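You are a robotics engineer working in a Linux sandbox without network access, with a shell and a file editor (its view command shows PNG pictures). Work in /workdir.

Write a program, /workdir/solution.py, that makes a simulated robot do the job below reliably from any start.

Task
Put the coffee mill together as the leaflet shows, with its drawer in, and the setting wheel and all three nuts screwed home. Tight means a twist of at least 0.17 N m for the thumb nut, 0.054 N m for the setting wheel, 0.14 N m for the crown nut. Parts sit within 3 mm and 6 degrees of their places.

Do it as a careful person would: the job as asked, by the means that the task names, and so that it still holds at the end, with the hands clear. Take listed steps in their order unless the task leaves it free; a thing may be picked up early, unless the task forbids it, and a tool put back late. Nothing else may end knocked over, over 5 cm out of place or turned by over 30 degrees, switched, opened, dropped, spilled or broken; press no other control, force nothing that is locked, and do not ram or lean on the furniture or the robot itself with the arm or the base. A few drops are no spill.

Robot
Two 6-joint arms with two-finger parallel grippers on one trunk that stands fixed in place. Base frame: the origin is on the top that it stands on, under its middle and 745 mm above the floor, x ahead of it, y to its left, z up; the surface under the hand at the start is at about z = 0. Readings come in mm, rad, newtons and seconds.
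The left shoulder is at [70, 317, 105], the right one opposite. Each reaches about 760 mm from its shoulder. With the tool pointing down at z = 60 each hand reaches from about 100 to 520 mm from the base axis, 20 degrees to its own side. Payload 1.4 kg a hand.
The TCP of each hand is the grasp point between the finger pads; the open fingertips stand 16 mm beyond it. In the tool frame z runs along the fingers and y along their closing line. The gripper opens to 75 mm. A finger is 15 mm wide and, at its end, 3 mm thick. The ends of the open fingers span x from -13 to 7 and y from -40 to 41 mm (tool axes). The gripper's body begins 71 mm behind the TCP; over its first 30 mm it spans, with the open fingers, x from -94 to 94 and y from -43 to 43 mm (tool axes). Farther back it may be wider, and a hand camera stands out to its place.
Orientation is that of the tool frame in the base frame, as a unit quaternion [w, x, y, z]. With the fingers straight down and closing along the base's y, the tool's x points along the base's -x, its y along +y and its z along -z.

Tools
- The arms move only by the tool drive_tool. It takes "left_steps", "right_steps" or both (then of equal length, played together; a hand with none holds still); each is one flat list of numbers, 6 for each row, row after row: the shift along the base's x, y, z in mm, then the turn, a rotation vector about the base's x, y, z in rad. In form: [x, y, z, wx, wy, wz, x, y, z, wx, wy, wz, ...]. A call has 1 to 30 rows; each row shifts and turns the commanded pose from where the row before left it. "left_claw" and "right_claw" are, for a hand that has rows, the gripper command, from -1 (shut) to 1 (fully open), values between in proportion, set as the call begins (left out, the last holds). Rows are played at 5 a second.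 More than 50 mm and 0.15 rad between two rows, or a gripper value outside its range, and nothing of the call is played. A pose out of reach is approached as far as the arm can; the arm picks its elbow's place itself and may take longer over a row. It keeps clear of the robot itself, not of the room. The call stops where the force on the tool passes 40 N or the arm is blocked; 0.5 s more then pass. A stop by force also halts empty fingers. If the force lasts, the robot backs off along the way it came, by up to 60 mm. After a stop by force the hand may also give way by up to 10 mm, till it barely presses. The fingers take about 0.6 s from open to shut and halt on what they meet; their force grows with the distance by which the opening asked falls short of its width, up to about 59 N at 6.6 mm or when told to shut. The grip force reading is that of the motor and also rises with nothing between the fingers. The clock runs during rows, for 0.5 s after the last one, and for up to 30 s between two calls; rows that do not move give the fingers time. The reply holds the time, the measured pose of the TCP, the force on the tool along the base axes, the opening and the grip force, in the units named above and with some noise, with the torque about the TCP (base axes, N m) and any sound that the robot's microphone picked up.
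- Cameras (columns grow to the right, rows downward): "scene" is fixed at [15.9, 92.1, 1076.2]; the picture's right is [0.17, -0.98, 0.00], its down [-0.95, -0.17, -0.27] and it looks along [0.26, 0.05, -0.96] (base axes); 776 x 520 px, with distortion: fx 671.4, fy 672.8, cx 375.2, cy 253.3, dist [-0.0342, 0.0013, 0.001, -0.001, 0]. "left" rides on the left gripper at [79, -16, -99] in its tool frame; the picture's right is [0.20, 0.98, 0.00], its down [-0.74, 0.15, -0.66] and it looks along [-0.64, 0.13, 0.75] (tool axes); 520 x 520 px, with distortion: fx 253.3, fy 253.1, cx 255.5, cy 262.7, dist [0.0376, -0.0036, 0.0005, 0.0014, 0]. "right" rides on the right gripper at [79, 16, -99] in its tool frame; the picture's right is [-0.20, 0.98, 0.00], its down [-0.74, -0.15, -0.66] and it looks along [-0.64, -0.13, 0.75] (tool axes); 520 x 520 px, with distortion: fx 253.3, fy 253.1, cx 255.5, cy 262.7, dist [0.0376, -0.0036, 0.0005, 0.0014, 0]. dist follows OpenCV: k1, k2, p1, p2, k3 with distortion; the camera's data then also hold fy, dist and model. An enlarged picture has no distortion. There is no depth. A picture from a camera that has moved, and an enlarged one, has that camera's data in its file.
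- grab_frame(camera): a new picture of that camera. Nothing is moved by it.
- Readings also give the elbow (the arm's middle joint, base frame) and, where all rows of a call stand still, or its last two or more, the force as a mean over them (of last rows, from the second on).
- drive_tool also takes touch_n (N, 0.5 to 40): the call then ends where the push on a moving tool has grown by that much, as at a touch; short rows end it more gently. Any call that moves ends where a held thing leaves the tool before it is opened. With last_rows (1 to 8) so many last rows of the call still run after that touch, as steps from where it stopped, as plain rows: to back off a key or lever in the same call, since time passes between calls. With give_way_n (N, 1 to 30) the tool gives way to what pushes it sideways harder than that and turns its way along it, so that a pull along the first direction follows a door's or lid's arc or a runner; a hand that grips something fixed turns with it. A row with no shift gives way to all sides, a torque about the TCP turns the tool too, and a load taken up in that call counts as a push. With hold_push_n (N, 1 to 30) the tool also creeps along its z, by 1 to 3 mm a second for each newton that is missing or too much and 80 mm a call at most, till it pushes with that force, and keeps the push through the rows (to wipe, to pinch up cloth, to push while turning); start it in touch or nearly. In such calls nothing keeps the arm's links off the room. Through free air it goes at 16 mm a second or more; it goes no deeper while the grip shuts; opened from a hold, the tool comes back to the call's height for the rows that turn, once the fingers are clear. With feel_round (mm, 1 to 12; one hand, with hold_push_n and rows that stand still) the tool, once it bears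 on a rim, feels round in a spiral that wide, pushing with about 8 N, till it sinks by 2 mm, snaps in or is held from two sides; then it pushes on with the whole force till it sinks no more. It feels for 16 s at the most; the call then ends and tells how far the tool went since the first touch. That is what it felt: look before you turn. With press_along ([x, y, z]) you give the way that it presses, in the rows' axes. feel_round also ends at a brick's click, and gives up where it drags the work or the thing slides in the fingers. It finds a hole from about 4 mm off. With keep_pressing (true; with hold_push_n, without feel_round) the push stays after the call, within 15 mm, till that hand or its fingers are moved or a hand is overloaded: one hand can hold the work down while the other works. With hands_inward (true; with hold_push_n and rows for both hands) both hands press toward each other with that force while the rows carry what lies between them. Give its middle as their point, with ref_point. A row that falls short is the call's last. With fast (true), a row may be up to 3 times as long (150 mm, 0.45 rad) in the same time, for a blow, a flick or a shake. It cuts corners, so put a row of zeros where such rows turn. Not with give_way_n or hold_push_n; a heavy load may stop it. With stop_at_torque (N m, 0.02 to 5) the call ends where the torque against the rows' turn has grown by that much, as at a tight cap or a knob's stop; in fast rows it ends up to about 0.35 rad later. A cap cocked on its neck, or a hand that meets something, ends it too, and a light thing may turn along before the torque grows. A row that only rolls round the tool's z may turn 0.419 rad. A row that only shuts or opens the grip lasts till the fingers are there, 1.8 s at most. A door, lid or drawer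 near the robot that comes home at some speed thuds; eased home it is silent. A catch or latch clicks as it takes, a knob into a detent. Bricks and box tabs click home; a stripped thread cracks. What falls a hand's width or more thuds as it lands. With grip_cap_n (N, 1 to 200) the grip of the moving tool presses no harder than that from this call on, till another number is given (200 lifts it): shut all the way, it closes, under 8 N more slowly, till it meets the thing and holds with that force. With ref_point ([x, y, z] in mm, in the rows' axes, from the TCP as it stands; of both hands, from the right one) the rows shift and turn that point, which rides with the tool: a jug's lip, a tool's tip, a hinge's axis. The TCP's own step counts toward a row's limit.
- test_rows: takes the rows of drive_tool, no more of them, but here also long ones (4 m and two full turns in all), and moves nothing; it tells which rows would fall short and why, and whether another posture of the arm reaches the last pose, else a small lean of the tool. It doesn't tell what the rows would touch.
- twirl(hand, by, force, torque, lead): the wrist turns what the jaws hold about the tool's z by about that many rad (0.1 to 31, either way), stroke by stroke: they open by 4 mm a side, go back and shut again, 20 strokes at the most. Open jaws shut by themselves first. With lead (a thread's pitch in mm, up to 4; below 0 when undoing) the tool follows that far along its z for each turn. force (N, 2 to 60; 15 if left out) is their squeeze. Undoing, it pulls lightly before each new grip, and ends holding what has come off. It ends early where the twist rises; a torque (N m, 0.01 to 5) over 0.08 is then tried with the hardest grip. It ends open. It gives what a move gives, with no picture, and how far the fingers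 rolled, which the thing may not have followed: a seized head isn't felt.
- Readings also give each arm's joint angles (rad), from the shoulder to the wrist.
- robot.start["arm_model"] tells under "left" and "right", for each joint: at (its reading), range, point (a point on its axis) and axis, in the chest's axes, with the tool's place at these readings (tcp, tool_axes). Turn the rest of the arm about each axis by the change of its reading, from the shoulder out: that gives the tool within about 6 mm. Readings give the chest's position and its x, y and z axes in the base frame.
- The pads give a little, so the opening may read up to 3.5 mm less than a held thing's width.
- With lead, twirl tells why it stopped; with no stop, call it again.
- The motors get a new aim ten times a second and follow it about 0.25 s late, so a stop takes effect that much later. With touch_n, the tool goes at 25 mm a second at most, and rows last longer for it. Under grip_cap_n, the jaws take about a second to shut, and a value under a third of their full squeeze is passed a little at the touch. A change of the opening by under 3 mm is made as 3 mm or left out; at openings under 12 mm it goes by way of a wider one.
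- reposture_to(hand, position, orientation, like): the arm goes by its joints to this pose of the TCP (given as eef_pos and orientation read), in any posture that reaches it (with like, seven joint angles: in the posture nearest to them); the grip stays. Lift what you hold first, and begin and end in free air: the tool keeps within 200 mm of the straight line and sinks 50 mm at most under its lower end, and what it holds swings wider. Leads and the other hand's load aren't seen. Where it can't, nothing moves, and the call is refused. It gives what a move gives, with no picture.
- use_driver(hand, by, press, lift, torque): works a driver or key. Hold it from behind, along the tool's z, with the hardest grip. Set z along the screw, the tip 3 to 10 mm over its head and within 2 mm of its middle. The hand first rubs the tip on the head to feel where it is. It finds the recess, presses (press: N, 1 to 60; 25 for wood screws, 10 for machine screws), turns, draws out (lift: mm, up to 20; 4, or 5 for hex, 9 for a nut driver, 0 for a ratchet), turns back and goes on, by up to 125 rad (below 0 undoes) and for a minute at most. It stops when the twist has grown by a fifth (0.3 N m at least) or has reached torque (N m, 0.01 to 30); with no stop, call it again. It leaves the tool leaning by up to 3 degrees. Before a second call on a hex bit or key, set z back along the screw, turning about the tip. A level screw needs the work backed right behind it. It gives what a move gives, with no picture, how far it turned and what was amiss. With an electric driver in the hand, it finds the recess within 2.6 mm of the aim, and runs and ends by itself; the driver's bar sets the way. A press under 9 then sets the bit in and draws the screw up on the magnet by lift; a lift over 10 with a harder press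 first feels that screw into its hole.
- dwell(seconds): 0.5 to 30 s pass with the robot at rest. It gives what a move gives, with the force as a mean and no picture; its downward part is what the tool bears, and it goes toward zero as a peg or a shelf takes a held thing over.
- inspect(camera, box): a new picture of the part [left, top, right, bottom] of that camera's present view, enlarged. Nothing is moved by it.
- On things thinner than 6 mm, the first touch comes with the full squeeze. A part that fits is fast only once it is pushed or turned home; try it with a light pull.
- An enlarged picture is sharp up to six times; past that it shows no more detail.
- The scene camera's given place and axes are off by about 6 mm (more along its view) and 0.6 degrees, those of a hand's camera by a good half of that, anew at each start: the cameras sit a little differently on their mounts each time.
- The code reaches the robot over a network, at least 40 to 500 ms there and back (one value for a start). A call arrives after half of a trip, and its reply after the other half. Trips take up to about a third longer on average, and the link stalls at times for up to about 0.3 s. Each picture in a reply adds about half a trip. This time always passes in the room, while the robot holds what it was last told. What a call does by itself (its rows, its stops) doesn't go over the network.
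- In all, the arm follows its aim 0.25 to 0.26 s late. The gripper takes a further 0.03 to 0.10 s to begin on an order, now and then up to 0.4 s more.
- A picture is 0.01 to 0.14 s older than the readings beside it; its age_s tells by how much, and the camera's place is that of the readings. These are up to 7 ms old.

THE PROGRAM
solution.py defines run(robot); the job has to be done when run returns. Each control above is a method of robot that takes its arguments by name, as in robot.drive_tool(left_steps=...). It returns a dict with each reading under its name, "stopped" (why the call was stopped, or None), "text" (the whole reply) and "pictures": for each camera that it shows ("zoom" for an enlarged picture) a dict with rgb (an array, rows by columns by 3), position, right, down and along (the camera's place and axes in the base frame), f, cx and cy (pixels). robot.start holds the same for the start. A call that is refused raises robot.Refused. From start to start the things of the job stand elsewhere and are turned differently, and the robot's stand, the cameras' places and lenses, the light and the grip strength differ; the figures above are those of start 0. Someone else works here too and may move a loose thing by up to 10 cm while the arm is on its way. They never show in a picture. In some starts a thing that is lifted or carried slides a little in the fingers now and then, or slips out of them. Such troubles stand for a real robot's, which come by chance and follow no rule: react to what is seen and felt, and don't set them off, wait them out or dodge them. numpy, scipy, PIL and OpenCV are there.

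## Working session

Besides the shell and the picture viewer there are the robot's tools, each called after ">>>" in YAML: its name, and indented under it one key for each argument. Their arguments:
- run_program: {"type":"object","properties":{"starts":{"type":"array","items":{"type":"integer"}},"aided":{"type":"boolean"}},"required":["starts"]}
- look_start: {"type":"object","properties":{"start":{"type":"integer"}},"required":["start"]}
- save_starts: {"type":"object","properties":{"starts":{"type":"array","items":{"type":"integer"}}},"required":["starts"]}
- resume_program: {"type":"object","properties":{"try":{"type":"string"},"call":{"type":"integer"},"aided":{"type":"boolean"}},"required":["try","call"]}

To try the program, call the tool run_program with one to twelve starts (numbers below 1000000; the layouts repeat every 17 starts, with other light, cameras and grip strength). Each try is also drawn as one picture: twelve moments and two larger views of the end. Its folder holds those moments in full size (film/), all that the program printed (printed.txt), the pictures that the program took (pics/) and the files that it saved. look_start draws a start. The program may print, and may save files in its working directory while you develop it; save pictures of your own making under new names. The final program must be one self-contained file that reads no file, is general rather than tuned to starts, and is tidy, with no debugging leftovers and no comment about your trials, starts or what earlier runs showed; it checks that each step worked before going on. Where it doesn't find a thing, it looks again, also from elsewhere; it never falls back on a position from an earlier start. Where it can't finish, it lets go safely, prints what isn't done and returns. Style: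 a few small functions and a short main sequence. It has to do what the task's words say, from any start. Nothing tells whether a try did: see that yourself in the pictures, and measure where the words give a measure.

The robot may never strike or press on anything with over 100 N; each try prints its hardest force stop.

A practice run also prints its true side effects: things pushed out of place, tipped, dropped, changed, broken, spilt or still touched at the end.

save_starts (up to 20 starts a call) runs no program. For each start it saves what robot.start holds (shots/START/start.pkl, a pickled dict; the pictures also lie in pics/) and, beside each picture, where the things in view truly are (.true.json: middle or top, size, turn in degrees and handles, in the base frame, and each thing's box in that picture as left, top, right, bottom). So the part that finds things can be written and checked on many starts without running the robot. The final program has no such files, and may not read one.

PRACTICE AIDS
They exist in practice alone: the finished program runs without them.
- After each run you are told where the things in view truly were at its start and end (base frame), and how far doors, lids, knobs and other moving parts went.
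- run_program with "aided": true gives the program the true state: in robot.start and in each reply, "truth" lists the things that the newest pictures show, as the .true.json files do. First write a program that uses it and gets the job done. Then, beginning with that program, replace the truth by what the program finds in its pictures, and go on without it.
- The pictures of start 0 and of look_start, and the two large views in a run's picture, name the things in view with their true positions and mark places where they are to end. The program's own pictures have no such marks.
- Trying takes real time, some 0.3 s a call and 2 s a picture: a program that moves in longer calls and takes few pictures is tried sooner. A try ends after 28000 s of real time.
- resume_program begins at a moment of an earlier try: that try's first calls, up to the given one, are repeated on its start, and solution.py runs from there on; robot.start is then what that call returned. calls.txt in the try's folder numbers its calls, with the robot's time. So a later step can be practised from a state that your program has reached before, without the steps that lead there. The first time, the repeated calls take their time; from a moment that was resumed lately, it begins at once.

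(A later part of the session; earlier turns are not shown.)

>>> run_program:
  starts: [222,223,224,225,226,227,228,229,230,231,232,233]

```text
start 222: the program ran to its end; ended at 1897 s after 1167 calls; force stops 0; side effects: none; picture: runs/066_start222/film.png
truly, at the start (base frame, mm): mill box middle [395.0, -87.0, 69.0], turned -66.0 degrees; grounds drawer middle [296.0, 275.0, 29.0], turned -94.0 degrees; burr seat middle [294.0, 141.0, 21.0], turned -4.0 degrees; burr ring middle [431.0, 200.0, 18.0], turned -94.0 degrees; burr spindle middle [431.0, 124.0, 64.0], turned -94.0 degrees; bean hopper middle [425.0, -420.0, 24.0], turned -91.0 degrees; brass pillar middle [443.0, 302.0, 33.0], turned -94.0 degrees; brass pillar middle [440.0, 256.0, 33.0], turned -94.0 degrees; bearing bridge middle [398.0, -330.0, 19.0], turned -1.0 degrees; thrust washer middle [263.0, -326.0, 18.0], turned -91.0 degrees; mill crank middle [338.0, -265.0, 34.0], turned -1.0 degrees; thumb nut middle [246.0, -386.0, 14.0], turned -91.0 degrees; thumb nut middle [245.0, -441.0, 14.0], turned -91.0 degrees; setting wheel middle [311.0, -383.0, 13.0], turned -91.0 degrees; crown nut middle [310.0, -442.0, 17.0], turned -91.0 degrees; crank board middle [347.0, -353.0, 8.0], turned -91.0 degrees
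truly, at the end (base frame, mm): mill box middle [245.0, -79.0, 69.0], turned 100.0 degrees; grounds drawer middle [259.0, -77.0, 31.0], turned 100.0 degrees; burr seat middle [237.0, -80.0, 66.0], turned 99.0 degrees; burr ring middle [237.0, -80.0, 77.0], turned -172.0 degrees; burr spindle middle [237.0, -80.0, 111.0], turned -169.0 degrees; bean hopper middle [237.0, -81.0, 97.0], turned 6.0 degrees; brass pillar middle [228.0, -30.0, 92.0], turned -140.0 degrees; brass pillar middle [245.0, -130.0, 92.0], turned -171.0 degrees; bearing bridge middle [237.0, -80.0, 120.0], turned 100.0 degrees; mill crank middle [234.0, -61.0, 161.0], turned 99.0 degrees; thumb nut middle [245.0, -129.0, 129.0], turned -35.0 degrees; thumb nut middle [228.0, -31.0, 129.0], turned 21.0 degrees; setting wheel middle [237.0, -80.0, 133.0], turned -49.0 degrees; crown nut middle [237.0, -80.0, 160.0], turned 27.0 degrees; crank board middle [347.0, -353.0, 8.0], turned -91.0 degrees
Trouble with the burr seat: the box isn't where it was.
Trouble with the burr ring: the burr ring isn't where it was.

start 223: the program ran to its end; ended at 2065 s after 1072 calls; force stops 0; side effects: none; picture: runs/066_start223/film.png
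truly, at the start (base frame, mm): mill box middle [289.0, 180.0, 69.0], turned -92.0 degrees; grounds drawer middle [255.0, 519.0, 29.0], turned -85.0 degrees; burr seat middle [274.0, 386.0, 21.0], turned 5.0 degrees; burr ring middle [400.0, 466.0, 18.0], turned -85.0 degrees; burr spindle middle [413.0, 391.0, 64.0], turned -85.0 degrees; bean hopper middle [443.0, -175.0, 24.0], turned -88.0 degrees; brass pillar middle [396.0, 568.0, 33.0], turned -85.0 degrees; brass pillar middle [400.0, 523.0, 33.0], turned -85.0 degrees; bearing bridge middle [410.0, -86.0, 19.0], turned 2.0 degrees; thrust washer middle [275.0, -90.0, 18.0], turned -88.0 degrees; mill crank middle [347.0, -25.0, 34.0], turned 2.0 degrees; thumb nut middle [262.0, -151.0, 14.0], turned -88.0 degrees; thumb nut middle [264.0, -206.0, 14.0], turned -88.0 degrees; setting wheel middle [327.0, -144.0, 13.0], turned -88.0 degrees; crown nut middle [329.0, -204.0, 17.0], turned -88.0 degrees; burr board middle [325.0, 463.0, 11.0], turned -85.0 degrees
truly, at the end (base frame, mm): mill box middle [248.0, 102.0, 69.0], turned -81.0 degrees; grounds drawer middle [234.0, 99.0, 31.0], turned -81.0 degrees; burr seat middle [256.0, 104.0, 66.0], turned -81.0 degrees; burr ring middle [256.0, 105.0, 77.0], turned -171.0 degrees; burr spindle middle [256.0, 104.0, 111.0], turned -170.0 degrees; bean hopper middle [257.0, 105.0, 97.0], turned -20.0 degrees; brass pillar middle [265.0, 54.0, 92.0], turned -176.0 degrees; brass pillar middle [248.0, 154.0, 92.0], turned -169.0 degrees; bearing bridge middle [257.0, 104.0, 120.0], turned -81.0 degrees; mill crank middle [260.0, 85.0, 161.0], turned -80.0 degrees; thumb nut middle [248.0, 153.0, 129.0], turned -30.0 degrees; thumb nut middle [264.0, 54.0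, 129.0], turned -60.0 degrees; setting wheel middle [256.0, 104.0, 133.0], turned -109.0 degrees; crown nut middle [256.0, 104.0, 160.0], turned -86.0 degrees; burr board middle [325.0, 463.0, 11.0], turned -85.0 degrees

start 224: the program ran to its end; ended at 1751 s after 1077 calls; force stops 0; side effects: none; picture: runs/066_start224/film.png
truly, at the start (base frame, mm): mill box middle [380.0, 196.0, 69.0], turned -71.0 degrees; grounds drawer middle [288.0, 544.0, 29.0], turned -96.0 degrees; burr seat middle [279.0, 410.0, 21.0], turned -6.0 degrees; burr ring middle [419.0, 463.0, 18.0], turned -96.0 degrees; burr spindle middle [415.0, 387.0, 64.0], turned -96.0 degrees; bean hopper middle [429.0, -186.0, 24.0], turned -94.0 degrees; brass pillar middle [435.0, 563.0, 33.0], turned -96.0 degrees; brass pillar middle [430.0, 518.0, 33.0], turned -96.0 degrees; bearing bridge middle [405.0, -94.0, 19.0], turned -4.0 degrees; thrust washer middle [271.0, -84.0, 18.0], turned -94.0 degrees; mill crank middle [349.0, -27.0, 34.0], turned -4.0 degrees; thumb nut middle [251.0, -143.0, 14.0], turned -94.0 degrees; thumb nut middle [247.0, -198.0, 14.0], turned -94.0 degrees; setting wheel middle [317.0, -143.0, 13.0], turned -94.0 degrees; crown nut middle [312.0, -203.0, 17.0], turned -94.0 degrees; crank board middle [354.0, -116.0, 8.0], turned -94.0 degrees
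truly, at the end (base frame, mm): mill box middle [248.0, 106.0, 69.0], turned -81.0 degrees; grounds drawer middle [234.0, 104.0, 31.0], turned -82.0 degrees; burr seat middle [256.0, 108.0, 66.0], turned -82.0 degrees; burr ring middle [256.0, 108.0, 77.0], turned 159.0 degrees; burr spindle middle [256.0, 107.0, 111.0], turned -172.0 degrees; bean hopper middle [257.0, 108.0, 97.0], turned -22.0 degrees; brass pillar middle [249.0, 157.0, 92.0], turned -169.0 degrees; brass pillar middle [263.0, 57.0, 92.0], turned -166.0 degrees; bearing bridge middle [256.0, 107.0, 120.0], turned -82.0 degrees; mill crank middle [259.0, 88.0, 161.0], turned -82.0 degrees; thumb nut middle [249.0, 157.0, 129.0], turned -26.0 degrees; thumb nut middle [264.0, 58.0, 129.0], turned -58.0 degrees; setting wheel middle [256.0, 107.0, 133.0], turned -48.0 degrees; crown nut middle [256.0, 107.0, 160.0], turned -69.0 degrees; burr board middle [345.0, 475.0, 11.0], turned -96.0 degrees

start 225: the program ran to its end; ended at 1688 s after 1082 calls; force stops 0; side effects: none; picture: runs/066_start225/film.png
truly, at the start (base frame, mm): mill box middle [380.0, 207.0, 69.0], turned -60.0 degrees; grounds drawer middle [283.0, 537.0, 29.0], turned -92.0 degrees; burr seat middle [285.0, 403.0, 21.0], turned -2.0 degrees; burr ring middle [420.0, 467.0, 18.0], turned -92.0 degrees; burr spindle middle [423.0, 391.0, 64.0], turned -92.0 degrees; bean hopper middle [428.0, -171.0, 24.0], turned -89.0 degrees; brass pillar middle [429.0, 569.0, 33.0], turned -92.0 degrees; brass pillar middle [427.0, 523.0, 33.0], turned -92.0 degrees; bearing bridge middle [395.0, -82.0, 19.0], turned 1.0 degrees; thrust washer middle [260.0, -85.0, 18.0], turned -89.0 degrees; mill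 crank middle [333.0, -21.0, 34.0], turned 1.0 degrees; thumb nut middle [247.0, -146.0, 14.0], turned -89.0 degrees; thumb nut middle [248.0, -201.0, 14.0], turned -89.0 degrees; setting wheel middle [312.0, -139.0, 13.0], turned -89.0 degrees; crown nut middle [313.0, -199.0, 17.0], turned -89.0 degrees; crank board middle [346.0, -108.0, 8.0], turned -89.0 degrees
truly, at the end (base frame, mm): mill box middle [249.0, 108.0, 69.0], turned -81.0 degrees; grounds drawer middle [236.0, 105.0, 31.0], turned -81.0 degrees; burr seat middle [258.0, 109.0, 66.0], turned -81.0 degrees; burr ring middle [258.0, 109.0, 77.0], turned -171.0 degrees; burr spindle middle [258.0, 109.0, 111.0], turned -175.0 degrees; bean hopper middle [258.0, 108.0, 97.0], turned -21.0 degrees; brass pillar middle [250.0, 159.0, 92.0], turned -167.0 degrees; brass pillar middle [266.0, 60.0, 92.0], turned -169.0 degrees; bearing bridge middle [258.0, 110.0, 120.0], turned -81.0 degrees; mill crank middle [261.0, 89.0, 161.0], turned -81.0 degrees; thumb nut middle [250.0, 159.0, 129.0], turned -25.0 degrees; thumb nut middle [266.0, 60.0, 129.0], turned -56.0 degrees; setting wheel middle [258.0, 109.0, 133.0], turned -44.0 degrees; crown nut middle [258.0, 109.0, 160.0], turned 6.0 degrees; burr board middle [346.0, 473.0, 11.0], turned -92.0 degrees

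start 226: the program ran to its end; ended at 1777 s after 1143 calls; force stops 0; side effects: none; picture: runs/066_start226/film.png
truly, at the start (base frame, mm): mill box middle [322.0, 195.0, 69.0], turned -96.0 degrees; grounds drawer middle [285.0, 524.0, 29.0], turned -89.0 degrees; burr seat middle [294.0, 390.0, 21.0], turned 1.0 degrees; burr ring middle [426.0, 461.0, 18.0], turned -89.0 degrees; burr spindle middle [432.0, 385.0, 64.0], turned -89.0 degrees; bean hopper middle [446.0, -169.0, 24.0], turned -90.0 degrees; brass pillar middle [428.0, 563.0, 33.0], turned -89.0 degrees; brass pillar middle [429.0, 517.0, 33.0], turned -89.0 degrees; bearing bridge middle [415.0, -79.0, 19.0], turned 0.0 degrees; thrust washer middle [280.0, -80.0, 18.0], turned -90.0 degrees; mill crank middle [354.0, -16.0, 34.0], turned 0.0 degrees; thumb nut middle [266.0, -140.0, 14.0], turned -90.0 degrees; thumb nut middle [266.0, -195.0, 14.0], turned -90.0 degrees; setting wheel middle [331.0, -134.0, 13.0], turned -90.0 degrees; crown nut middle [331.0, -194.0, 17.0], turned -90.0 degrees; crank board middle [365.0, -104.0, 8.0], turned -90.0 degrees
truly, at the end (base frame, mm): mill box middle [257.0, 107.0, 69.0], turned -80.0 degrees; grounds drawer middle [243.0, 105.0, 31.0], turned -80.0 degrees; burr seat middle [265.0, 109.0, 66.0], turned -80.0 degrees; burr ring middle [266.0, 109.0, 77.0], turned -170.0 degrees; burr spindle middle [266.0, 109.0, 111.0], turned -170.0 degrees; bean hopper middle [266.0, 110.0, 97.0], turned -20.0 degrees; brass pillar middle [257.0, 158.0, 92.0], turned -168.0 degrees; brass pillar middle [274.0, 59.0, 92.0], turned -166.0 degrees; bearing bridge middle [265.0, 109.0, 120.0], turned -80.0 degrees; mill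 crank middle [269.0, 89.0, 161.0], turned -80.0 degrees; thumb nut middle [257.0, 158.0, 129.0], turned -23.0 degrees; thumb nut middle [274.0, 59.0, 129.0], turned -60.0 degrees; setting wheel middle [266.0, 109.0, 133.0], turned -105.0 degrees; crown nut middle [266.0, 109.0, 160.0], turned -119.0 degrees; burr board middle [351.0, 463.0, 11.0], turned -89.0 degrees

start 227: the program ran to its end; ended at 1695 s after 1134 calls; force stops 0; side effects: none; picture: runs/066_start227/film.png
truly, at the start (base frame, mm): mill box middle [377.0, 183.0, 69.0], turned -96.0 degrees; grounds drawer middle [283.0, 522.0, 29.0], turned -94.0 degrees; burr seat middle [280.0, 388.0, 21.0], turned -4.0 degrees; burr ring middle [418.0, 446.0, 18.0], turned -94.0 degrees; burr spindle middle [417.0, 370.0, 64.0], turned -94.0 degrees; bean hopper middle [421.0, -191.0, 24.0], turned -88.0 degrees; brass pillar middle [430.0, 548.0, 33.0], turned -94.0 degrees; brass pillar middle [427.0, 502.0, 33.0], turned -94.0 degrees; bearing bridge middle [389.0, -102.0, 19.0], turned 2.0 degrees; thrust washer middle [254.0, -106.0, 18.0], turned -88.0 degrees; mill crank middle [326.0, -41.0, 34.0], turned 2.0 degrees; thumb nut middle [241.0, -166.0, 14.0], turned -88.0 degrees; thumb nut middle [242.0, -221.0, 14.0], turned -88.0 degrees; setting wheel middle [305.0, -159.0, 13.0], turned -88.0 degrees; crown nut middle [307.0, -219.0, 17.0], turned -88.0 degrees; crank board middle [340.0, -128.0, 8.0], turned -88.0 degrees
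truly, at the end (base frame, mm): mill box middle [232.0, 86.0, 69.0], turned -92.0 degrees; grounds drawer middle [218.0, 86.0, 31.0], turned -92.0 degrees; burr seat middle [241.0, 85.0, 66.0], turned -92.0 degrees; burr ring middle [241.0, 85.0, 77.0], turned 178.0 degrees; burr spindle middle [241.0, 85.0, 111.0], turned 178.0 degrees; bean hopper middle [241.0, 84.0, 97.0], turned -32.0 degrees; brass pillar middle [243.0, 135.0, 92.0], turned -153.0 degrees; brass pillar middle [239.0, 35.0, 92.0], turned 179.0 degrees; bearing bridge middle [241.0, 86.0, 120.0], turned -92.0 degrees; mill crank middle [241.0, 65.0, 161.0], turned -91.0 degrees; thumb nut middle [242.0, 136.0, 129.0], turned -42.0 degrees; thumb nut middle [239.0, 36.0, 129.0], turned -41.0 degrees; setting wheel middle [241.0, 85.0, 133.0], turned -90.0 degrees; crown nut middle [241.0, 85.0, 160.0], turned -13.0 degrees; burr board middle [343.0, 456.0, 11.0], turned -94.0 degrees

start 228: the program ran to its end; ended at 1755 s after 1159 calls; force stops 0; side effects: none; picture: runs/066_start228/film.png
truly, at the start (base frame, mm): mill box middle [377.0, 193.0, 69.0], turned -107.0 degrees; grounds drawer middle [294.0, 518.0, 29.0], turned -95.0 degrees; burr seat middle [290.0, 384.0, 21.0], turned -5.0 degrees; burr ring middle [428.0, 442.0, 18.0], turned -95.0 degrees; burr spindle middle [427.0, 365.0, 64.0], turned -95.0 degrees; bean hopper middle [425.0, -161.0, 24.0], turned -89.0 degrees; brass pillar middle [441.0, 543.0, 33.0], turned -95.0 degrees; brass pillar middle [437.0, 497.0, 33.0], turned -95.0 degrees; bearing bridge middle [393.0, -72.0, 19.0], turned 1.0 degrees; thrust washer middle [258.0, -76.0, 18.0], turned -89.0 degrees; mill crank middle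 [330.0, -11.0, 34.0], turned 1.0 degrees; thumb nut middle [245.0, -136.0, 14.0], turned -89.0 degrees; thumb nut middle [246.0, -191.0, 14.0], turned -89.0 degrees; setting wheel middle [309.0, -129.0, 13.0], turned -89.0 degrees; crown nut middle [311.0, -189.0, 17.0], turned -89.0 degrees; crank board middle [344.0, -98.0, 8.0], turned -89.0 degrees
truly, at the end (base frame, mm): mill box middle [256.0, 114.0, 69.0], turned -90.0 degrees; grounds drawer middle [242.0, 115.0, 31.0], turned -90.0 degrees; burr seat middle [264.0, 114.0, 66.0], turned -91.0 degrees; burr ring middle [265.0, 114.0, 77.0], turned 150.0 degrees; burr spindle middle [264.0, 114.0, 111.0], turned 179.0 degrees; bean hopper middle [265.0, 114.0, 97.0], turned -30.0 degrees; brass pillar middle [265.0, 164.0, 92.0], turned -148.0 degrees; brass pillar middle [264.0, 63.0, 92.0], turned -179.0 degrees; bearing bridge middle [264.0, 114.0, 120.0], turned -91.0 degrees; mill crank middle [264.0, 95.0, 161.0], turned -90.0 degrees; thumb nut middle [265.0, 164.0, 129.0], turned -38.0 degrees; thumb nut middle [264.0, 64.0, 129.0], turned -141.0 degrees; setting wheel middle [264.0, 114.0, 133.0], turned -59.0 degrees; crown nut middle [264.0, 114.0, 160.0], turned -128.0 degrees; burr board middle [353.0, 451.0, 11.0], turned -95.0 degrees
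Trouble with the second thumb nut: the second thumb nut isn't on the mill.

start 229: the program ran to its end; ended at 1795 s after 1185 calls; force stops 0; side effects: none; picture: runs/066_start229/film.png
truly, at the start (base frame, mm): mill box middle [301.0, 203.0, 69.0], turned -72.0 degrees; grounds drawer middle [264.0, 511.0, 29.0], turned -86.0 degrees; burr seat middle [279.0, 378.0, 21.0], turned 4.0 degrees; burr ring middle [407.0, 454.0, 18.0], turned -86.0 degrees; burr spindle middle [417.0, 378.0, 64.0], turned -86.0 degrees; bean hopper middle [435.0, -170.0, 24.0], turned -90.0 degrees; brass pillar middle [406.0, 556.0, 33.0], turned -86.0 degrees; brass pillar middle [409.0, 510.0, 33.0], turned -86.0 degrees; bearing bridge middle [405.0, -80.0, 19.0], turned 0.0 degrees; thrust washer middle [270.0, -80.0, 18.0], turned -90.0 degrees; mill crank middle [344.0, -17.0, 34.0], turned 0.0 degrees; thumb nut middle [255.0, -140.0, 14.0], turned -90.0 degrees; thumb nut middle [255.0, -195.0, 14.0], turned -90.0 degrees; setting wheel middle [320.0, -135.0, 13.0], turned -90.0 degrees; crown nut middle [320.0, -195.0, 17.0], turned -90.0 degrees; crank board middle [355.0, -105.0, 8.0], turned -90.0 degrees
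truly, at the end (base frame, mm): mill box middle [212.0, 97.0, 69.0], turned -92.0 degrees; grounds drawer middle [198.0, 98.0, 31.0], turned -92.0 degrees; burr seat middle [220.0, 96.0, 66.0], turned -92.0 degrees; burr ring middle [220.0, 96.0, 77.0], turned 152.0 degrees; burr spindle middle [220.0, 96.0, 111.0], turned 172.0 degrees; bean hopper middle [220.0, 96.0, 97.0], turned -32.0 degrees; brass pillar middle [219.0, 46.0, 92.0], turned -174.0 degrees; brass pillar middle [222.0, 147.0, 92.0], turned -138.0 degrees; bearing bridge middle [220.0, 96.0, 120.0], turned -92.0 degrees; mill crank middle [220.0, 76.0, 161.0], turned -92.0 degrees; thumb nut middle [222.0, 147.0, 129.0], turned -40.0 degrees; thumb nut middle [219.0, 47.0, 129.0], turned -38.0 degrees; setting wheel middle [220.0, 96.0, 133.0], turned -98.0 degrees; crown nut middle [220.0, 96.0, 160.0], turned -10.0 degrees; burr board middle [331.0, 454.0, 11.0], turned -86.0 degrees
Trouble with the burr ring: the left hand was stopped: stopped in row 1 (left hand): the held thing left the tool; the commanded pose is now the measured one.

start 230: the program ran to its end; ended at 1858 s after 1181 calls; force stops 0; side effects: none; picture: runs/066_start230/film.png
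truly, at the start (base frame, mm): mill box middle [298.0, 214.0, 69.0], turned -80.0 degrees; grounds drawer middle [275.0, 508.0, 29.0], turned -87.0 degrees; burr seat middle [288.0, 375.0, 21.0], turned 3.0 degrees; burr ring middle [417.0, 449.0, 18.0], turned -87.0 degrees; burr spindle middle [426.0, 374.0, 64.0], turned -87.0 degrees; bean hopper middle [424.0, -169.0, 24.0], turned -89.0 degrees; brass pillar middle [417.0, 551.0, 33.0], turned -87.0 degrees; brass pillar middle [419.0, 506.0, 33.0], turned -87.0 degrees; bearing bridge middle [392.0, -79.0, 19.0], turned 1.0 degrees; thrust washer middle [257.0, -81.0, 18.0], turned -89.0 degrees; mill crank middle [330.0, -17.0, 34.0], turned 1.0 degrees; thumb nut middle [243.0, -142.0, 14.0], turned -89.0 degrees; thumb nut middle [244.0, -197.0, 14.0], turned -89.0 degrees; setting wheel middle [308.0, -136.0, 13.0], turned -89.0 degrees; crown nut middle [309.0, -196.0, 17.0], turned -89.0 degrees; crank board middle [343.0, -105.0, 8.0], turned -89.0 degrees
truly, at the end (base frame, mm): mill box middle [214.0, 100.0, 69.0], turned -90.0 degrees; grounds drawer middle [199.0, 99.0, 31.0], turned -89.0 degrees; burr seat middle [223.0, 99.0, 66.0], turned -89.0 degrees; burr ring middle [222.0, 99.0, 77.0], turned -177.0 degrees; burr spindle middle [223.0, 99.0, 111.0], turned -179.0 degrees; bean hopper middle [222.0, 99.0, 97.0], turned -22.0 degrees; brass pillar middle [222.0, 150.0, 92.0], turned -147.0 degrees; brass pillar middle [223.0, 50.0, 92.0], turned 180.0 degrees; bearing bridge middle [222.0, 99.0, 120.0], turned -90.0 degrees; mill crank middle [222.0, 79.0, 161.0], turned -90.0 degrees; thumb nut middle [223.0, 50.0, 129.0], turned -73.0 degrees; thumb nut middle [222.0, 150.0,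 129.0], turned -38.0 degrees; setting wheel middle [223.0, 99.0, 133.0], turned -89.0 degrees; crown nut middle [223.0, 99.0, 160.0], turned -34.0 degrees; burr board middle [342.0, 450.0, 11.0], turned -87.0 degrees

start 231: the program ran to its end; ended at 1789 s after 1195 calls; force stops 0; side effects: none; picture: runs/066_start231/film.png
truly, at the start (base frame, mm): mill box middle [219.0, 204.0, 69.0], turned -73.0 degrees; grounds drawer middle [189.0, 539.0, 29.0], turned -93.0 degrees; burr seat middle [188.0, 404.0, 21.0], turned -3.0 degrees; burr ring middle [324.0, 465.0, 18.0], turned -93.0 degrees; burr spindle middle [325.0, 389.0, 64.0], turned -93.0 degrees; bean hopper middle [335.0, -199.0, 24.0], turned -88.0 degrees; brass pillar middle [335.0, 566.0, 33.0], turned -93.0 degrees; brass pillar middle [332.0, 521.0, 33.0], turned -93.0 degrees; bearing bridge middle [302.0, -110.0, 19.0], turned 2.0 degrees; thrust washer middle [167.0, -114.0, 18.0], turned -88.0 degrees; mill crank middle [239.0, -49.0, 34.0], turned 2.0 degrees; thumb nut middle [154.0, -175.0, 14.0], turned -88.0 degrees; thumb nut middle [156.0, -230.0, 14.0], turned -88.0 degrees; setting wheel middle [219.0, -167.0, 13.0], turned -88.0 degrees; crown nut middle [221.0, -227.0, 17.0], turned -88.0 degrees; burr board middle [250.0, 473.0, 11.0], turned -93.0 degrees
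truly, at the end (base frame, mm): mill box middle [232.0, 91.0, 69.0], turned -91.0 degrees; grounds drawer middle [218.0, 91.0, 31.0], turned -91.0 degrees; burr seat middle [240.0, 90.0, 66.0], turned -90.0 degrees; burr ring middle [240.0, 90.0, 77.0], turned -180.0 degrees; burr spindle middle [240.0, 90.0, 111.0], turned 178.0 degrees; bean hopper middle [240.0, 90.0, 97.0], turned -29.0 degrees; brass pillar middle [240.0, 40.0, 92.0], turned 146.0 degrees; brass pillar middle [241.0, 141.0, 92.0], turned -144.0 degrees; bearing bridge middle [240.0, 90.0, 120.0], turned -90.0 degrees; mill crank middle [241.0, 70.0, 161.0], turned -90.0 degrees; thumb nut middle [241.0, 141.0, 129.0], turned -13.0 degrees; thumb nut middle [240.0, 41.0, 129.0], turned -85.0 degrees; setting wheel middle [240.0, 90.0, 133.0], turned -57.0 degrees; crown nut middle [240.0, 90.0, 160.0], turned -17.0 degrees; burr board middle [250.0, 473.0, 11.0], turned -93.0 degrees

start 232: the program ran to its end; ended at 2200 s after 1233 calls; force stops 0; side effects: none; picture: runs/066_start232/film.png
truly, at the start (base frame, mm): mill box middle [317.0, -96.0, 69.0], turned -89.0 degrees; grounds drawer middle [244.0, 302.0, 29.0], turned -97.0 degrees; burr seat middle [233.0, 168.0, 21.0], turned -7.0 degrees; burr ring middle [374.0, 219.0, 18.0], turned -97.0 degrees; burr spindle middle [369.0, 143.0, 64.0], turned -97.0 degrees; bean hopper middle [389.0, -404.0, 24.0], turned -90.0 degrees; brass pillar middle [391.0, 320.0, 33.0], turned -97.0 degrees; brass pillar middle [386.0, 274.0, 33.0], turned -97.0 degrees; bearing bridge middle [359.0, -314.0, 19.0], turned 0.0 degrees; thrust washer middle [224.0, -314.0, 18.0], turned -90.0 degrees; mill crank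 middle [298.0, -251.0, 34.0], turned 0.0 degrees; thumb nut middle [209.0, -374.0, 14.0], turned -90.0 degrees; thumb nut middle [209.0, -429.0, 14.0], turned -90.0 degrees; setting wheel middle [274.0, -369.0, 13.0], turned -90.0 degrees; crown nut middle [274.0, -429.0, 17.0], turned -90.0 degrees; crank board middle [309.0, -339.0, 8.0], turned -90.0 degrees
truly, at the end (base frame, mm): mill box middle [236.0, -86.0, 69.0], turned 95.0 degrees; grounds drawer middle [250.0, -85.0, 31.0], turned 95.0 degrees; burr seat middle [227.0, -87.0, 66.0], turned -85.0 degrees; burr ring middle [227.0, -87.0, 77.0], turned -175.0 degrees; burr spindle middle [227.0, -86.0, 111.0], turned -174.0 degrees; bean hopper middle [227.0, -88.0, 97.0], turned 5.0 degrees; brass pillar middle [223.0, -36.0, 92.0], turned -144.0 degrees; brass pillar middle [232.0, -136.0, 92.0], turned -146.0 degrees; bearing bridge middle [227.0, -87.0, 120.0], turned 95.0 degrees; mill crank middle [225.0, -66.0, 161.0], turned 95.0 degrees; thumb nut middle [223.0, -37.0, 129.0], turned 56.0 degrees; crank board middle [309.0, -339.0, 8.0], turned -90.0 degrees; burr board middle [299.0, 233.0, 11.0], turned -97.0 degrees
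Trouble with the drawer: the drawer has slipped.
Trouble with the burr seat: the box isn't where it was.

start 233: the program ran to its end; ended at 1975 s after 1150 calls; force stops 0; side effects: none; picture: runs/066_start233/film.png
truly, at the start (base frame, mm): mill box middle [333.0, 199.0, 69.0], turned -93.0 degrees; grounds drawer middle [260.0, 497.0, 29.0], turned -86.0 degrees; burr seat middle [276.0, 364.0, 21.0], turned 4.0 degrees; burr ring middle [404.0, 442.0, 18.0], turned -86.0 degrees; burr spindle middle [415.0, 366.0, 64.0], turned -86.0 degrees; bean hopper middle [432.0, -187.0, 24.0], turned -84.0 degrees; brass pillar middle [401.0, 544.0, 33.0], turned -86.0 degrees; brass pillar middle [405.0, 498.0, 33.0], turned -86.0 degrees; bearing bridge middle [392.0, -101.0, 19.0], turned 6.0 degrees; thrust washer middle [258.0, -115.0, 18.0], turned -84.0 degrees; mill crank middle [325.0, -44.0, 34.0], turned 6.0 degrees; thumb nut middle [249.0, -176.0, 14.0], turned -84.0 degrees; thumb nut middle [255.0, -230.0, 14.0], turned -84.0 degrees; setting wheel middle [314.0, -164.0, 13.0], turned -84.0 degrees; crown nut middle [320.0, -224.0, 17.0], turned -84.0 degrees; crank board middle [345.0, -131.0, 8.0], turned -84.0 degrees
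truly, at the end (base frame, mm): mill box middle [244.0, 88.0, 69.0], turned -92.0 degrees; grounds drawer middle [230.0, 89.0, 31.0], turned -92.0 degrees; burr seat middle [253.0, 88.0, 66.0], turned -91.0 degrees; burr ring middle [253.0, 88.0, 77.0], turned 149.0 degrees; burr spindle middle [253.0, 87.0, 111.0], turned 174.0 degrees; bean hopper middle [253.0, 89.0, 97.0], turned -2.0 degrees; brass pillar middle [254.0, 139.0, 92.0], turned -149.0 degrees; brass pillar middle [251.0, 38.0, 92.0], turned 180.0 degrees; bearing bridge middle [253.0, 88.0, 120.0], turned -92.0 degrees; mill crank middle [252.0, 67.0, 161.0], turned -92.0 degrees; thumb nut middle [251.0, 38.0, 129.0], turned -17.0 degrees; thumb nut middle [254.0, 138.0, 129.0], turned 49.0 degrees; setting wheel middle [253.0, 87.0, 133.0], turned -96.0 degrees; crown nut middle [253.0, 87.0, 160.0], turned 7.0 degrees; burr board middle [329.0, 440.0, 11.0], turned -86.0 degrees
```

```bash
cd /workdir && cmp solution.py /tmp/final_066.py && echo same && ls runs/066_start232 && for d in runs/066_*; do echo "== $d"; cat $d/printed.txt; done; cat dev/pics.py; tail -25 runs/066_start232/calls.txt
```

```text
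same
calls.txt
film
film.png
pics
printed.txt
solution.py
== runs/066_start222
Trouble with the burr seat: the box isn't where it was.
Trouble with the burr ring: the burr ring isn't where it was.
== runs/066_start223
== runs/066_start224
== runs/066_start225
== runs/066_start226
== runs/066_start227
== runs/066_start228
Trouble with the second thumb nut: the second thumb nut isn't on the mill.
== runs/066_start229
Trouble with the burr ring: the left hand was stopped: stopped in row 1 (left hand): the held thing left the tool; the commanded pose is now the measured one.
== runs/066_start230
== runs/066_start231
== runs/066_start232
Trouble with the drawer: the drawer has slipped.
Trouble with the burr seat: the box isn't where it was.
== runs/066_start233
import sys,glob,cv2,numpy as np,json,re
# pics.py run t0 t1 every [cols size]: pictures of an unlogged run between two times
d=glob.glob(f'/workdir/runs/{sys.argv[1]}*')[0]; t0,t1,ev=map(float,sys.argv[2:5]); cols=int(sys.argv[5]) if len(sys.argv)>5 else 6; size=int(sys.argv[6]) if len(sys.argv)>6 else 260
calls=[l.split() for l in open(d+'/calls.txt')]; ins=[(int(c[0]),float(c[1])) for c in calls if c[3]=='inspect']
P=sorted(glob.glob(d+'/pics/*_zoom.png'),key=lambda p:int(re.search(r'(\d+)_zoom',p)[1]))
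print(len(ins),len(P))
sel=[(c,p) for c,p in zip(ins,P) if t0<=c[1]<=t1]
sel=[s for k,s in enumerate(sel) if k%ev<(2 if ev>2 else 1)]
g=[]
for (n,t),p in sel:
    im=cv2.resize(cv2.imread(p),(size,size),interpolation=cv2.INTER_AREA); cv2.putText(im,f'{n} {t:.0f}s',(3,14),0,.45,(0,255,255),1); g.append(im)
while len(g)%cols: g.append(g[0]*0)
cv2.imwrite('/workdir/v/out.png',np.vstack([np.hstack(g[i:i+cols]) for i in range(0,len(g),cols)])); print(len(sel))
1209 2149.2 s drive_tool
1210 2150.6 s drive_tool
1211 2152.2 s drive_tool
1212 2155.5 s drive_tool
1213 2155.8 s inspect
1214 2156.8 s inspect
1215 2157.2 s inspect
1216 2158.4 s inspect
1217 2159.2 s inspect
1218 2160.2 s inspect
1219 2163.8 s drive_tool
1220 2164.2 s inspect
1221 2166.1 s drive_tool
1222 2167.3 s drive_tool
1223 2169.7 s drive_tool
1224 2170.9 s drive_tool
1225 2171.2 s inspect
1226 2172.2 s inspect
1227 2179.1 s drive_tool
1228 2179.4 s inspect
1229 2180.3 s inspect
1230 2187.9 s drive_tool
1231 2190.5 s drive_tool
1232 2197.4 s drive_tool
1233 2200.1 s drive_tool
```

View /workdir/runs/066_start232/film.png

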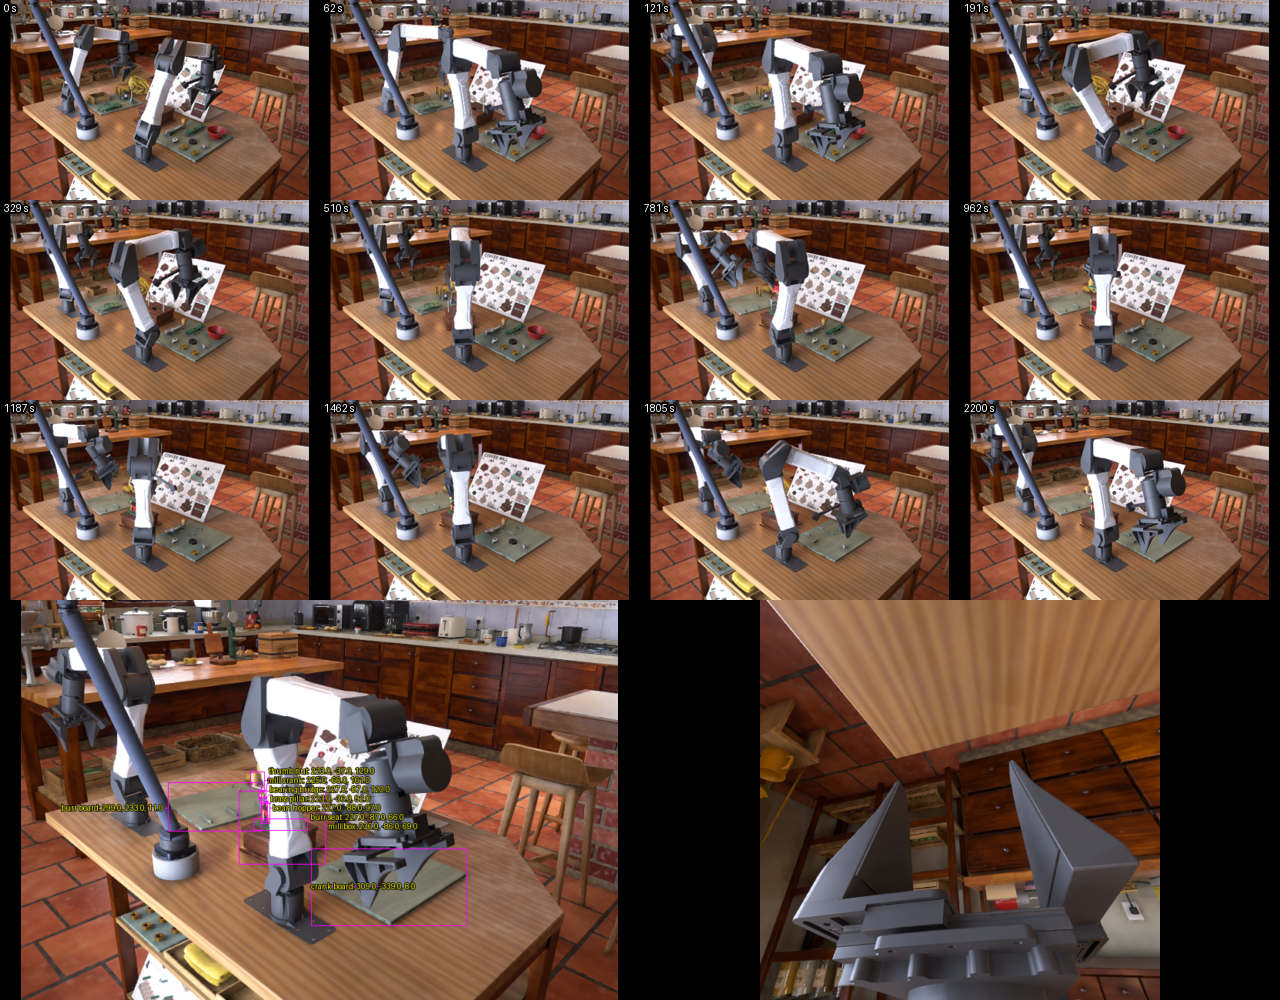

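```bash
cd /workdir && python dev/pics.py 066_start232 2150 2200 1 4 380 && cp v/out.png v/end232.png; grep -n "seat" src/*.py | cut -c1-170; cat src/l_workshop.py src/m_main.py
```

```text
516 516
11
src/b_models.py:21:    "seat": block(-60.8, 60.8, -30.8, 30.8, 0, 5, 5.5)
src/b_models.py:42:TINTS = {"box": (0.48, -0.31, 4), "drawer": (0.3, -0.43, 4.6), "seat": (-0.47, -0.27, 4.4), "ring": (0, -0.03, 4.3),
src/b_models.py:47:SYMMETRY, ROUND = {"box": 360, "drawer": 360, "crank": 360, "seat": 180, "bridge": 180, "board": 180}, 30
src/f_parts.py:36:         "seat": Grip((0, 0, 4.5), 62, (0, 180), (10, 20), 6),
src/f_parts.py:106:        """Takes note of where the part sits on the mill; what its seat fixes is known better than it is seen."""
src/f_parts.py:111:        play = {"drawer": 10, "seat": 0.7, "spindle": 2.4}.get(self.kind, 1.5 if self.mate else 0.3)
src/f_parts.py:131:    seat = Part("burr seat", "seat", at(z=62), [*STUD_LEDGES, 70])
src/f_parts.py:132:    ring = Part("burr ring", "ring", at(z=67), [71, 69], seat)
src/f_parts.py:133:    spindle = Part("spindle", "spindle", at(z=69), [77], seat)
src/f_parts.py:136:    return [Part("drawer", "drawer", at(0, -60, 10)), seat, ring, spindle,
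src/k_screwing.py:103:        """Turns the crank to a yaw on the mill by the seated crown nut: clockwise, or back by so much at the most."""
src/l_workshop.py:102:            if part.kind == "seat" and not self.holder:


# ---------------------------------------------------------------- one part after the other

class Workshop(Screwing):
    def draw_near(self):
        """Stands the box where one arm can work over it with upright fingers, and the other one reaches it."""
        def cost(stand):
            near, far = sorted(self.arms, key=lambda arm: arm.distance(stand))
            slant = wrap(yaw_of(stand) - near.bearing(stand))
            return (4 * max(abs(near.distance(stand) - 255) - 15, 0) + 0.5 * far.distance(stand)
                    + 2 * min(abs(slant + 35), abs(slant - 45), 60) + 10 * max(abs(wrap(slant, 180)) - 48, 0)
                    + 2 * max(abs(wrap(yaw_of(stand) - far.bearing(stand), 180)) - 50, 0))

        self.move_box(cost, lambda stand: norm(stand[:2, 3]) > 235)

    def places(self, arm, part, hold, relief):
        """The part's places in the box's frame that the arm reaches with a hold, the best first."""
        if abs(lean_of(hold)) > (66 if part.kind == "spindle" else 38):
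            return
        places = [place for place in part.turned(part.home) if part.grip.keeps_lane(place @ hold)]
        for place in sorted(places, key=lambda place: arm.spin(self.box.pose @ place @ at(yaw=-40 * bool(part.thread)) @ hold)):
            over = self.box.pose @ part.over(place)
            if arm.reaches(self.box.pose @ place @ hold, at(z=max(relief.depth(over[None, :3, 3]) + 10, 0)) @ over @ hold):
                yield place

    def plan(self, arm, part, pose, relief):
        """A hold and a place with which an arm can take a part from a pose to the mill, or None."""
        return next(((hold, place) for hold in self.holds(arm, part.grip_at(pose), pose, relief)
                     for place in self.places(arm, part, hold, relief)), None)

    def pass_on(self, part, near, relief):
        """Puts a part where the arm near the mill can take it there. One that has fallen over is stood up, or is first
        laid so that it can be, or else moved into the open as it lies."""
        def is_ready(spot):
            return all(self.plan(near, part, nudge(spot, np.radians([0, 0, 0, 0, 0, yaw])), relief) for yaw in (0, -6, 6))

        def can_be_raised(spot):
            return any(LEANS[0] < lean_of(hold) < LEANS[1] for hold in self.holds(near, part.grip_at(spot), spot, relief))

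        def can_be_turned(spot):
            return any(abs(lean_of(spot @ hold)) > 42 for hold in self.holds(near, part.grip_at(spot), spot, relief))

        def cost(spot):
            return (max(abs(near.distance(spot) - 250), abs(arm.distance(spot) - 250))
                    + 2 * max(180 - norm(gap(spot, self.box.pose)[:2]), 0) + 2 * max(145 - norm(spot[:2, 3]), 0))

        aims = [(part.rests[part.kind == "spindle"], is_ready), *[(rest, can_be_raised) for rest in part.rests[1:2]],
                (part.rest_at(part.pose), can_be_turned)]
        for (rest, suits), arm in product(aims, sorted(self.arms, key=lambda arm: arm.distance(part.pose))):
            if self.put_aside(arm, part, part.grip_at(part.pose), rest, cost, suits):
                return
        raise Trouble(f"the {part.name} is out of reach")

    def fetch(self, part):
        """Takes up a part, after it has been passed on if need be. Returns the part's place."""
        near, relief = self.nearest(self.box.pose), self.relief(6, part)
        if self.holder:
            self.check_hold()
            return next(self.places(self.holder, part, self.hold, relief), part.home)
        for _ in range(4):
            for arm in (near,) if part.thread else (near, self.other(near)):
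                if plan := self.plan(arm, part, part.pose, relief):
                    self.take(arm, part, plan[0], part.grip_at(part.pose))
                    return plan[1]
            self.pass_on(part, near, relief)
        raise Trouble(f"the {part.name} can't be brought to the mill")

    def take_again(self, arm, part):
        """Grips a part that isn't home on the mill yet, and takes it on toward its place. Returns the arm."""
        if part.thread:
            self.move(arm, arm.over(self.grip_at(arm, part, 0), 25), opening=part.grip.open)
            self.watch(self.other(arm), part.place[:3, 3])
            self.regrip(arm, part)
            return arm
        place, part.pose, part.place = at(*part.home[:3, 3], yaw_of(part.place)), self.box.pose @ part.place, None
        relief = self.relief(3, part)
        arm, hold = next(((arm, hold) for arm in (arm, self.other(arm))
                          for hold in self.holds(arm, part.grip, part.pose, relief)
                          if part.grip.keeps_lane(place @ hold)), (None, None))
        if not arm:
            raise Trouble(f"the {part.name} is out of reach")
        self.grasp(arm, part, hold, part.grip)
        self.watch(self.other(arm), place[:3, 3])
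        if part is self.drawer:
            self.push_in(range(5, 130, 10))
        else:
            around = apply(place, part.mesh.points)
            self.put_down(place, self.compare(around), around)
        return arm

    def attach(self, part):
        """Takes a part from where it is to its place, and checks that it is there."""
        arm = self.nearest(self.box.pose)
        if part.place is not None and part.is_home(part.place) and not part.thread:
            return
        if part.place is not None:
            arm = self.take_again(arm, part)
        elif part is self.drawer:
            arm = self.slide_in()
        else:
            if part.kind == "seat" and not self.holder:
                self.draw_near()
                self.close_drawer()
            if part is self.crank and not self.holder:
                self.set_square(arm)
            place, arm = self.fetch(part), self.holder
            self.put_down(place, *self.present(place))
        if part.thread:
            self.screw_home(arm, part)
        if not self.examine(arm, part):
            part.pose, part.place = self.box.pose @ part.place, None
            raise Trouble(f"the {part.name} isn't on the mill")
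        if not part.is_home(part.place):
            raise Trouble(f"the {part.name} doesn't sit right")
        if part.kind == "crown":
            self.turn_crank(arm, part, 0, 2.5)

    def free_hands(self):
        """Takes the hands clear of the work; one may keep a part that it holds."""
        if self.holder and self.grip.fits(self.holder.opening()):
            self.back_out()
        elif self.holder:
            lost = self.holder.pose() @ inv(self.hold)
            self.load.pose, self.holder = at(*lost[:2, 3], 0, yaw_of(lost)), None
        for arm in self.arms:
            if arm is not self.holder and arm.reading("grip_force") > 10 and arm.opening() > 3:
                arm.grip(arm.opening() + 12)
            arm.rise(40)

    def is_on_mill(self, part):
        """Looks for a part on the mill, if it was last seen there."""
        place, arm = inv(self.box.pose) @ part.pose, self.nearest(self.box.pose)
        if norm(gap(place, part.home)[:2]) > (130 if part is self.drawer else 40):
            return False
        part.pose, part.place = None, at(*part.home[:3, 3], yaw_of(place))
        self.overlook(arm, self.box.pose @ part.home)
        self.watch(self.other(arm), part.home[:3, 3])
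        if not self.examine(arm, part):
            part.pose, part.place = self.box.pose @ place, None
        return part.place is not None

    def recover(self, part, attempt):
        """Frees the hands, and looks for the mill and for a part anew. A part that won't go on is taken up anew."""
        self.free_hands()
        if self.holder and attempt % 2 == 0:
            self.set_down(part.origin)
        if self.holder:
            self.withdraw(self.holder)
        self.find([self.box], [self.box.pose])
        if part.place is None and not self.holder and not self.is_on_mill(part):
            self.find([part], [part.pose], fallen=True)

    def mount(self, part):
        """Puts a part on, and tries again where that fails."""
        losses = 0
        for attempt in range(7):
            try:
                if attempt:
                    self.recover(part, attempt)
                return self.attach(part)
            except Trouble as trouble:
                print(f"Trouble with the {part.name}: {trouble}.")
                losses += isinstance(trouble, Lost)
                if losses > 1:
                    break
        raise Trouble(f"the {part.name} couldn't be put on")

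    def let_go(self):
        """Puts a held part back and takes the hands away, as far as that can be done."""
        for step in (self.free_hands, lambda: self.holder and self.set_down(self.load.origin), self.park):
            with suppress(Trouble):
                step()


def run(robot):
    shop = Workshop(robot)
    todo = list(shop.parts)
    try:
        shop.survey()
        while todo:
            shop.mount(todo[0])
            todo.pop(0)
        todo.append(shop.drawer)
        shop.close_drawer()
        shop.park()
    except Trouble as trouble:
        shop.let_go()
        print(f"Stopped: {trouble}. Not done: {', '.join(part.name for part in todo)}.")
```

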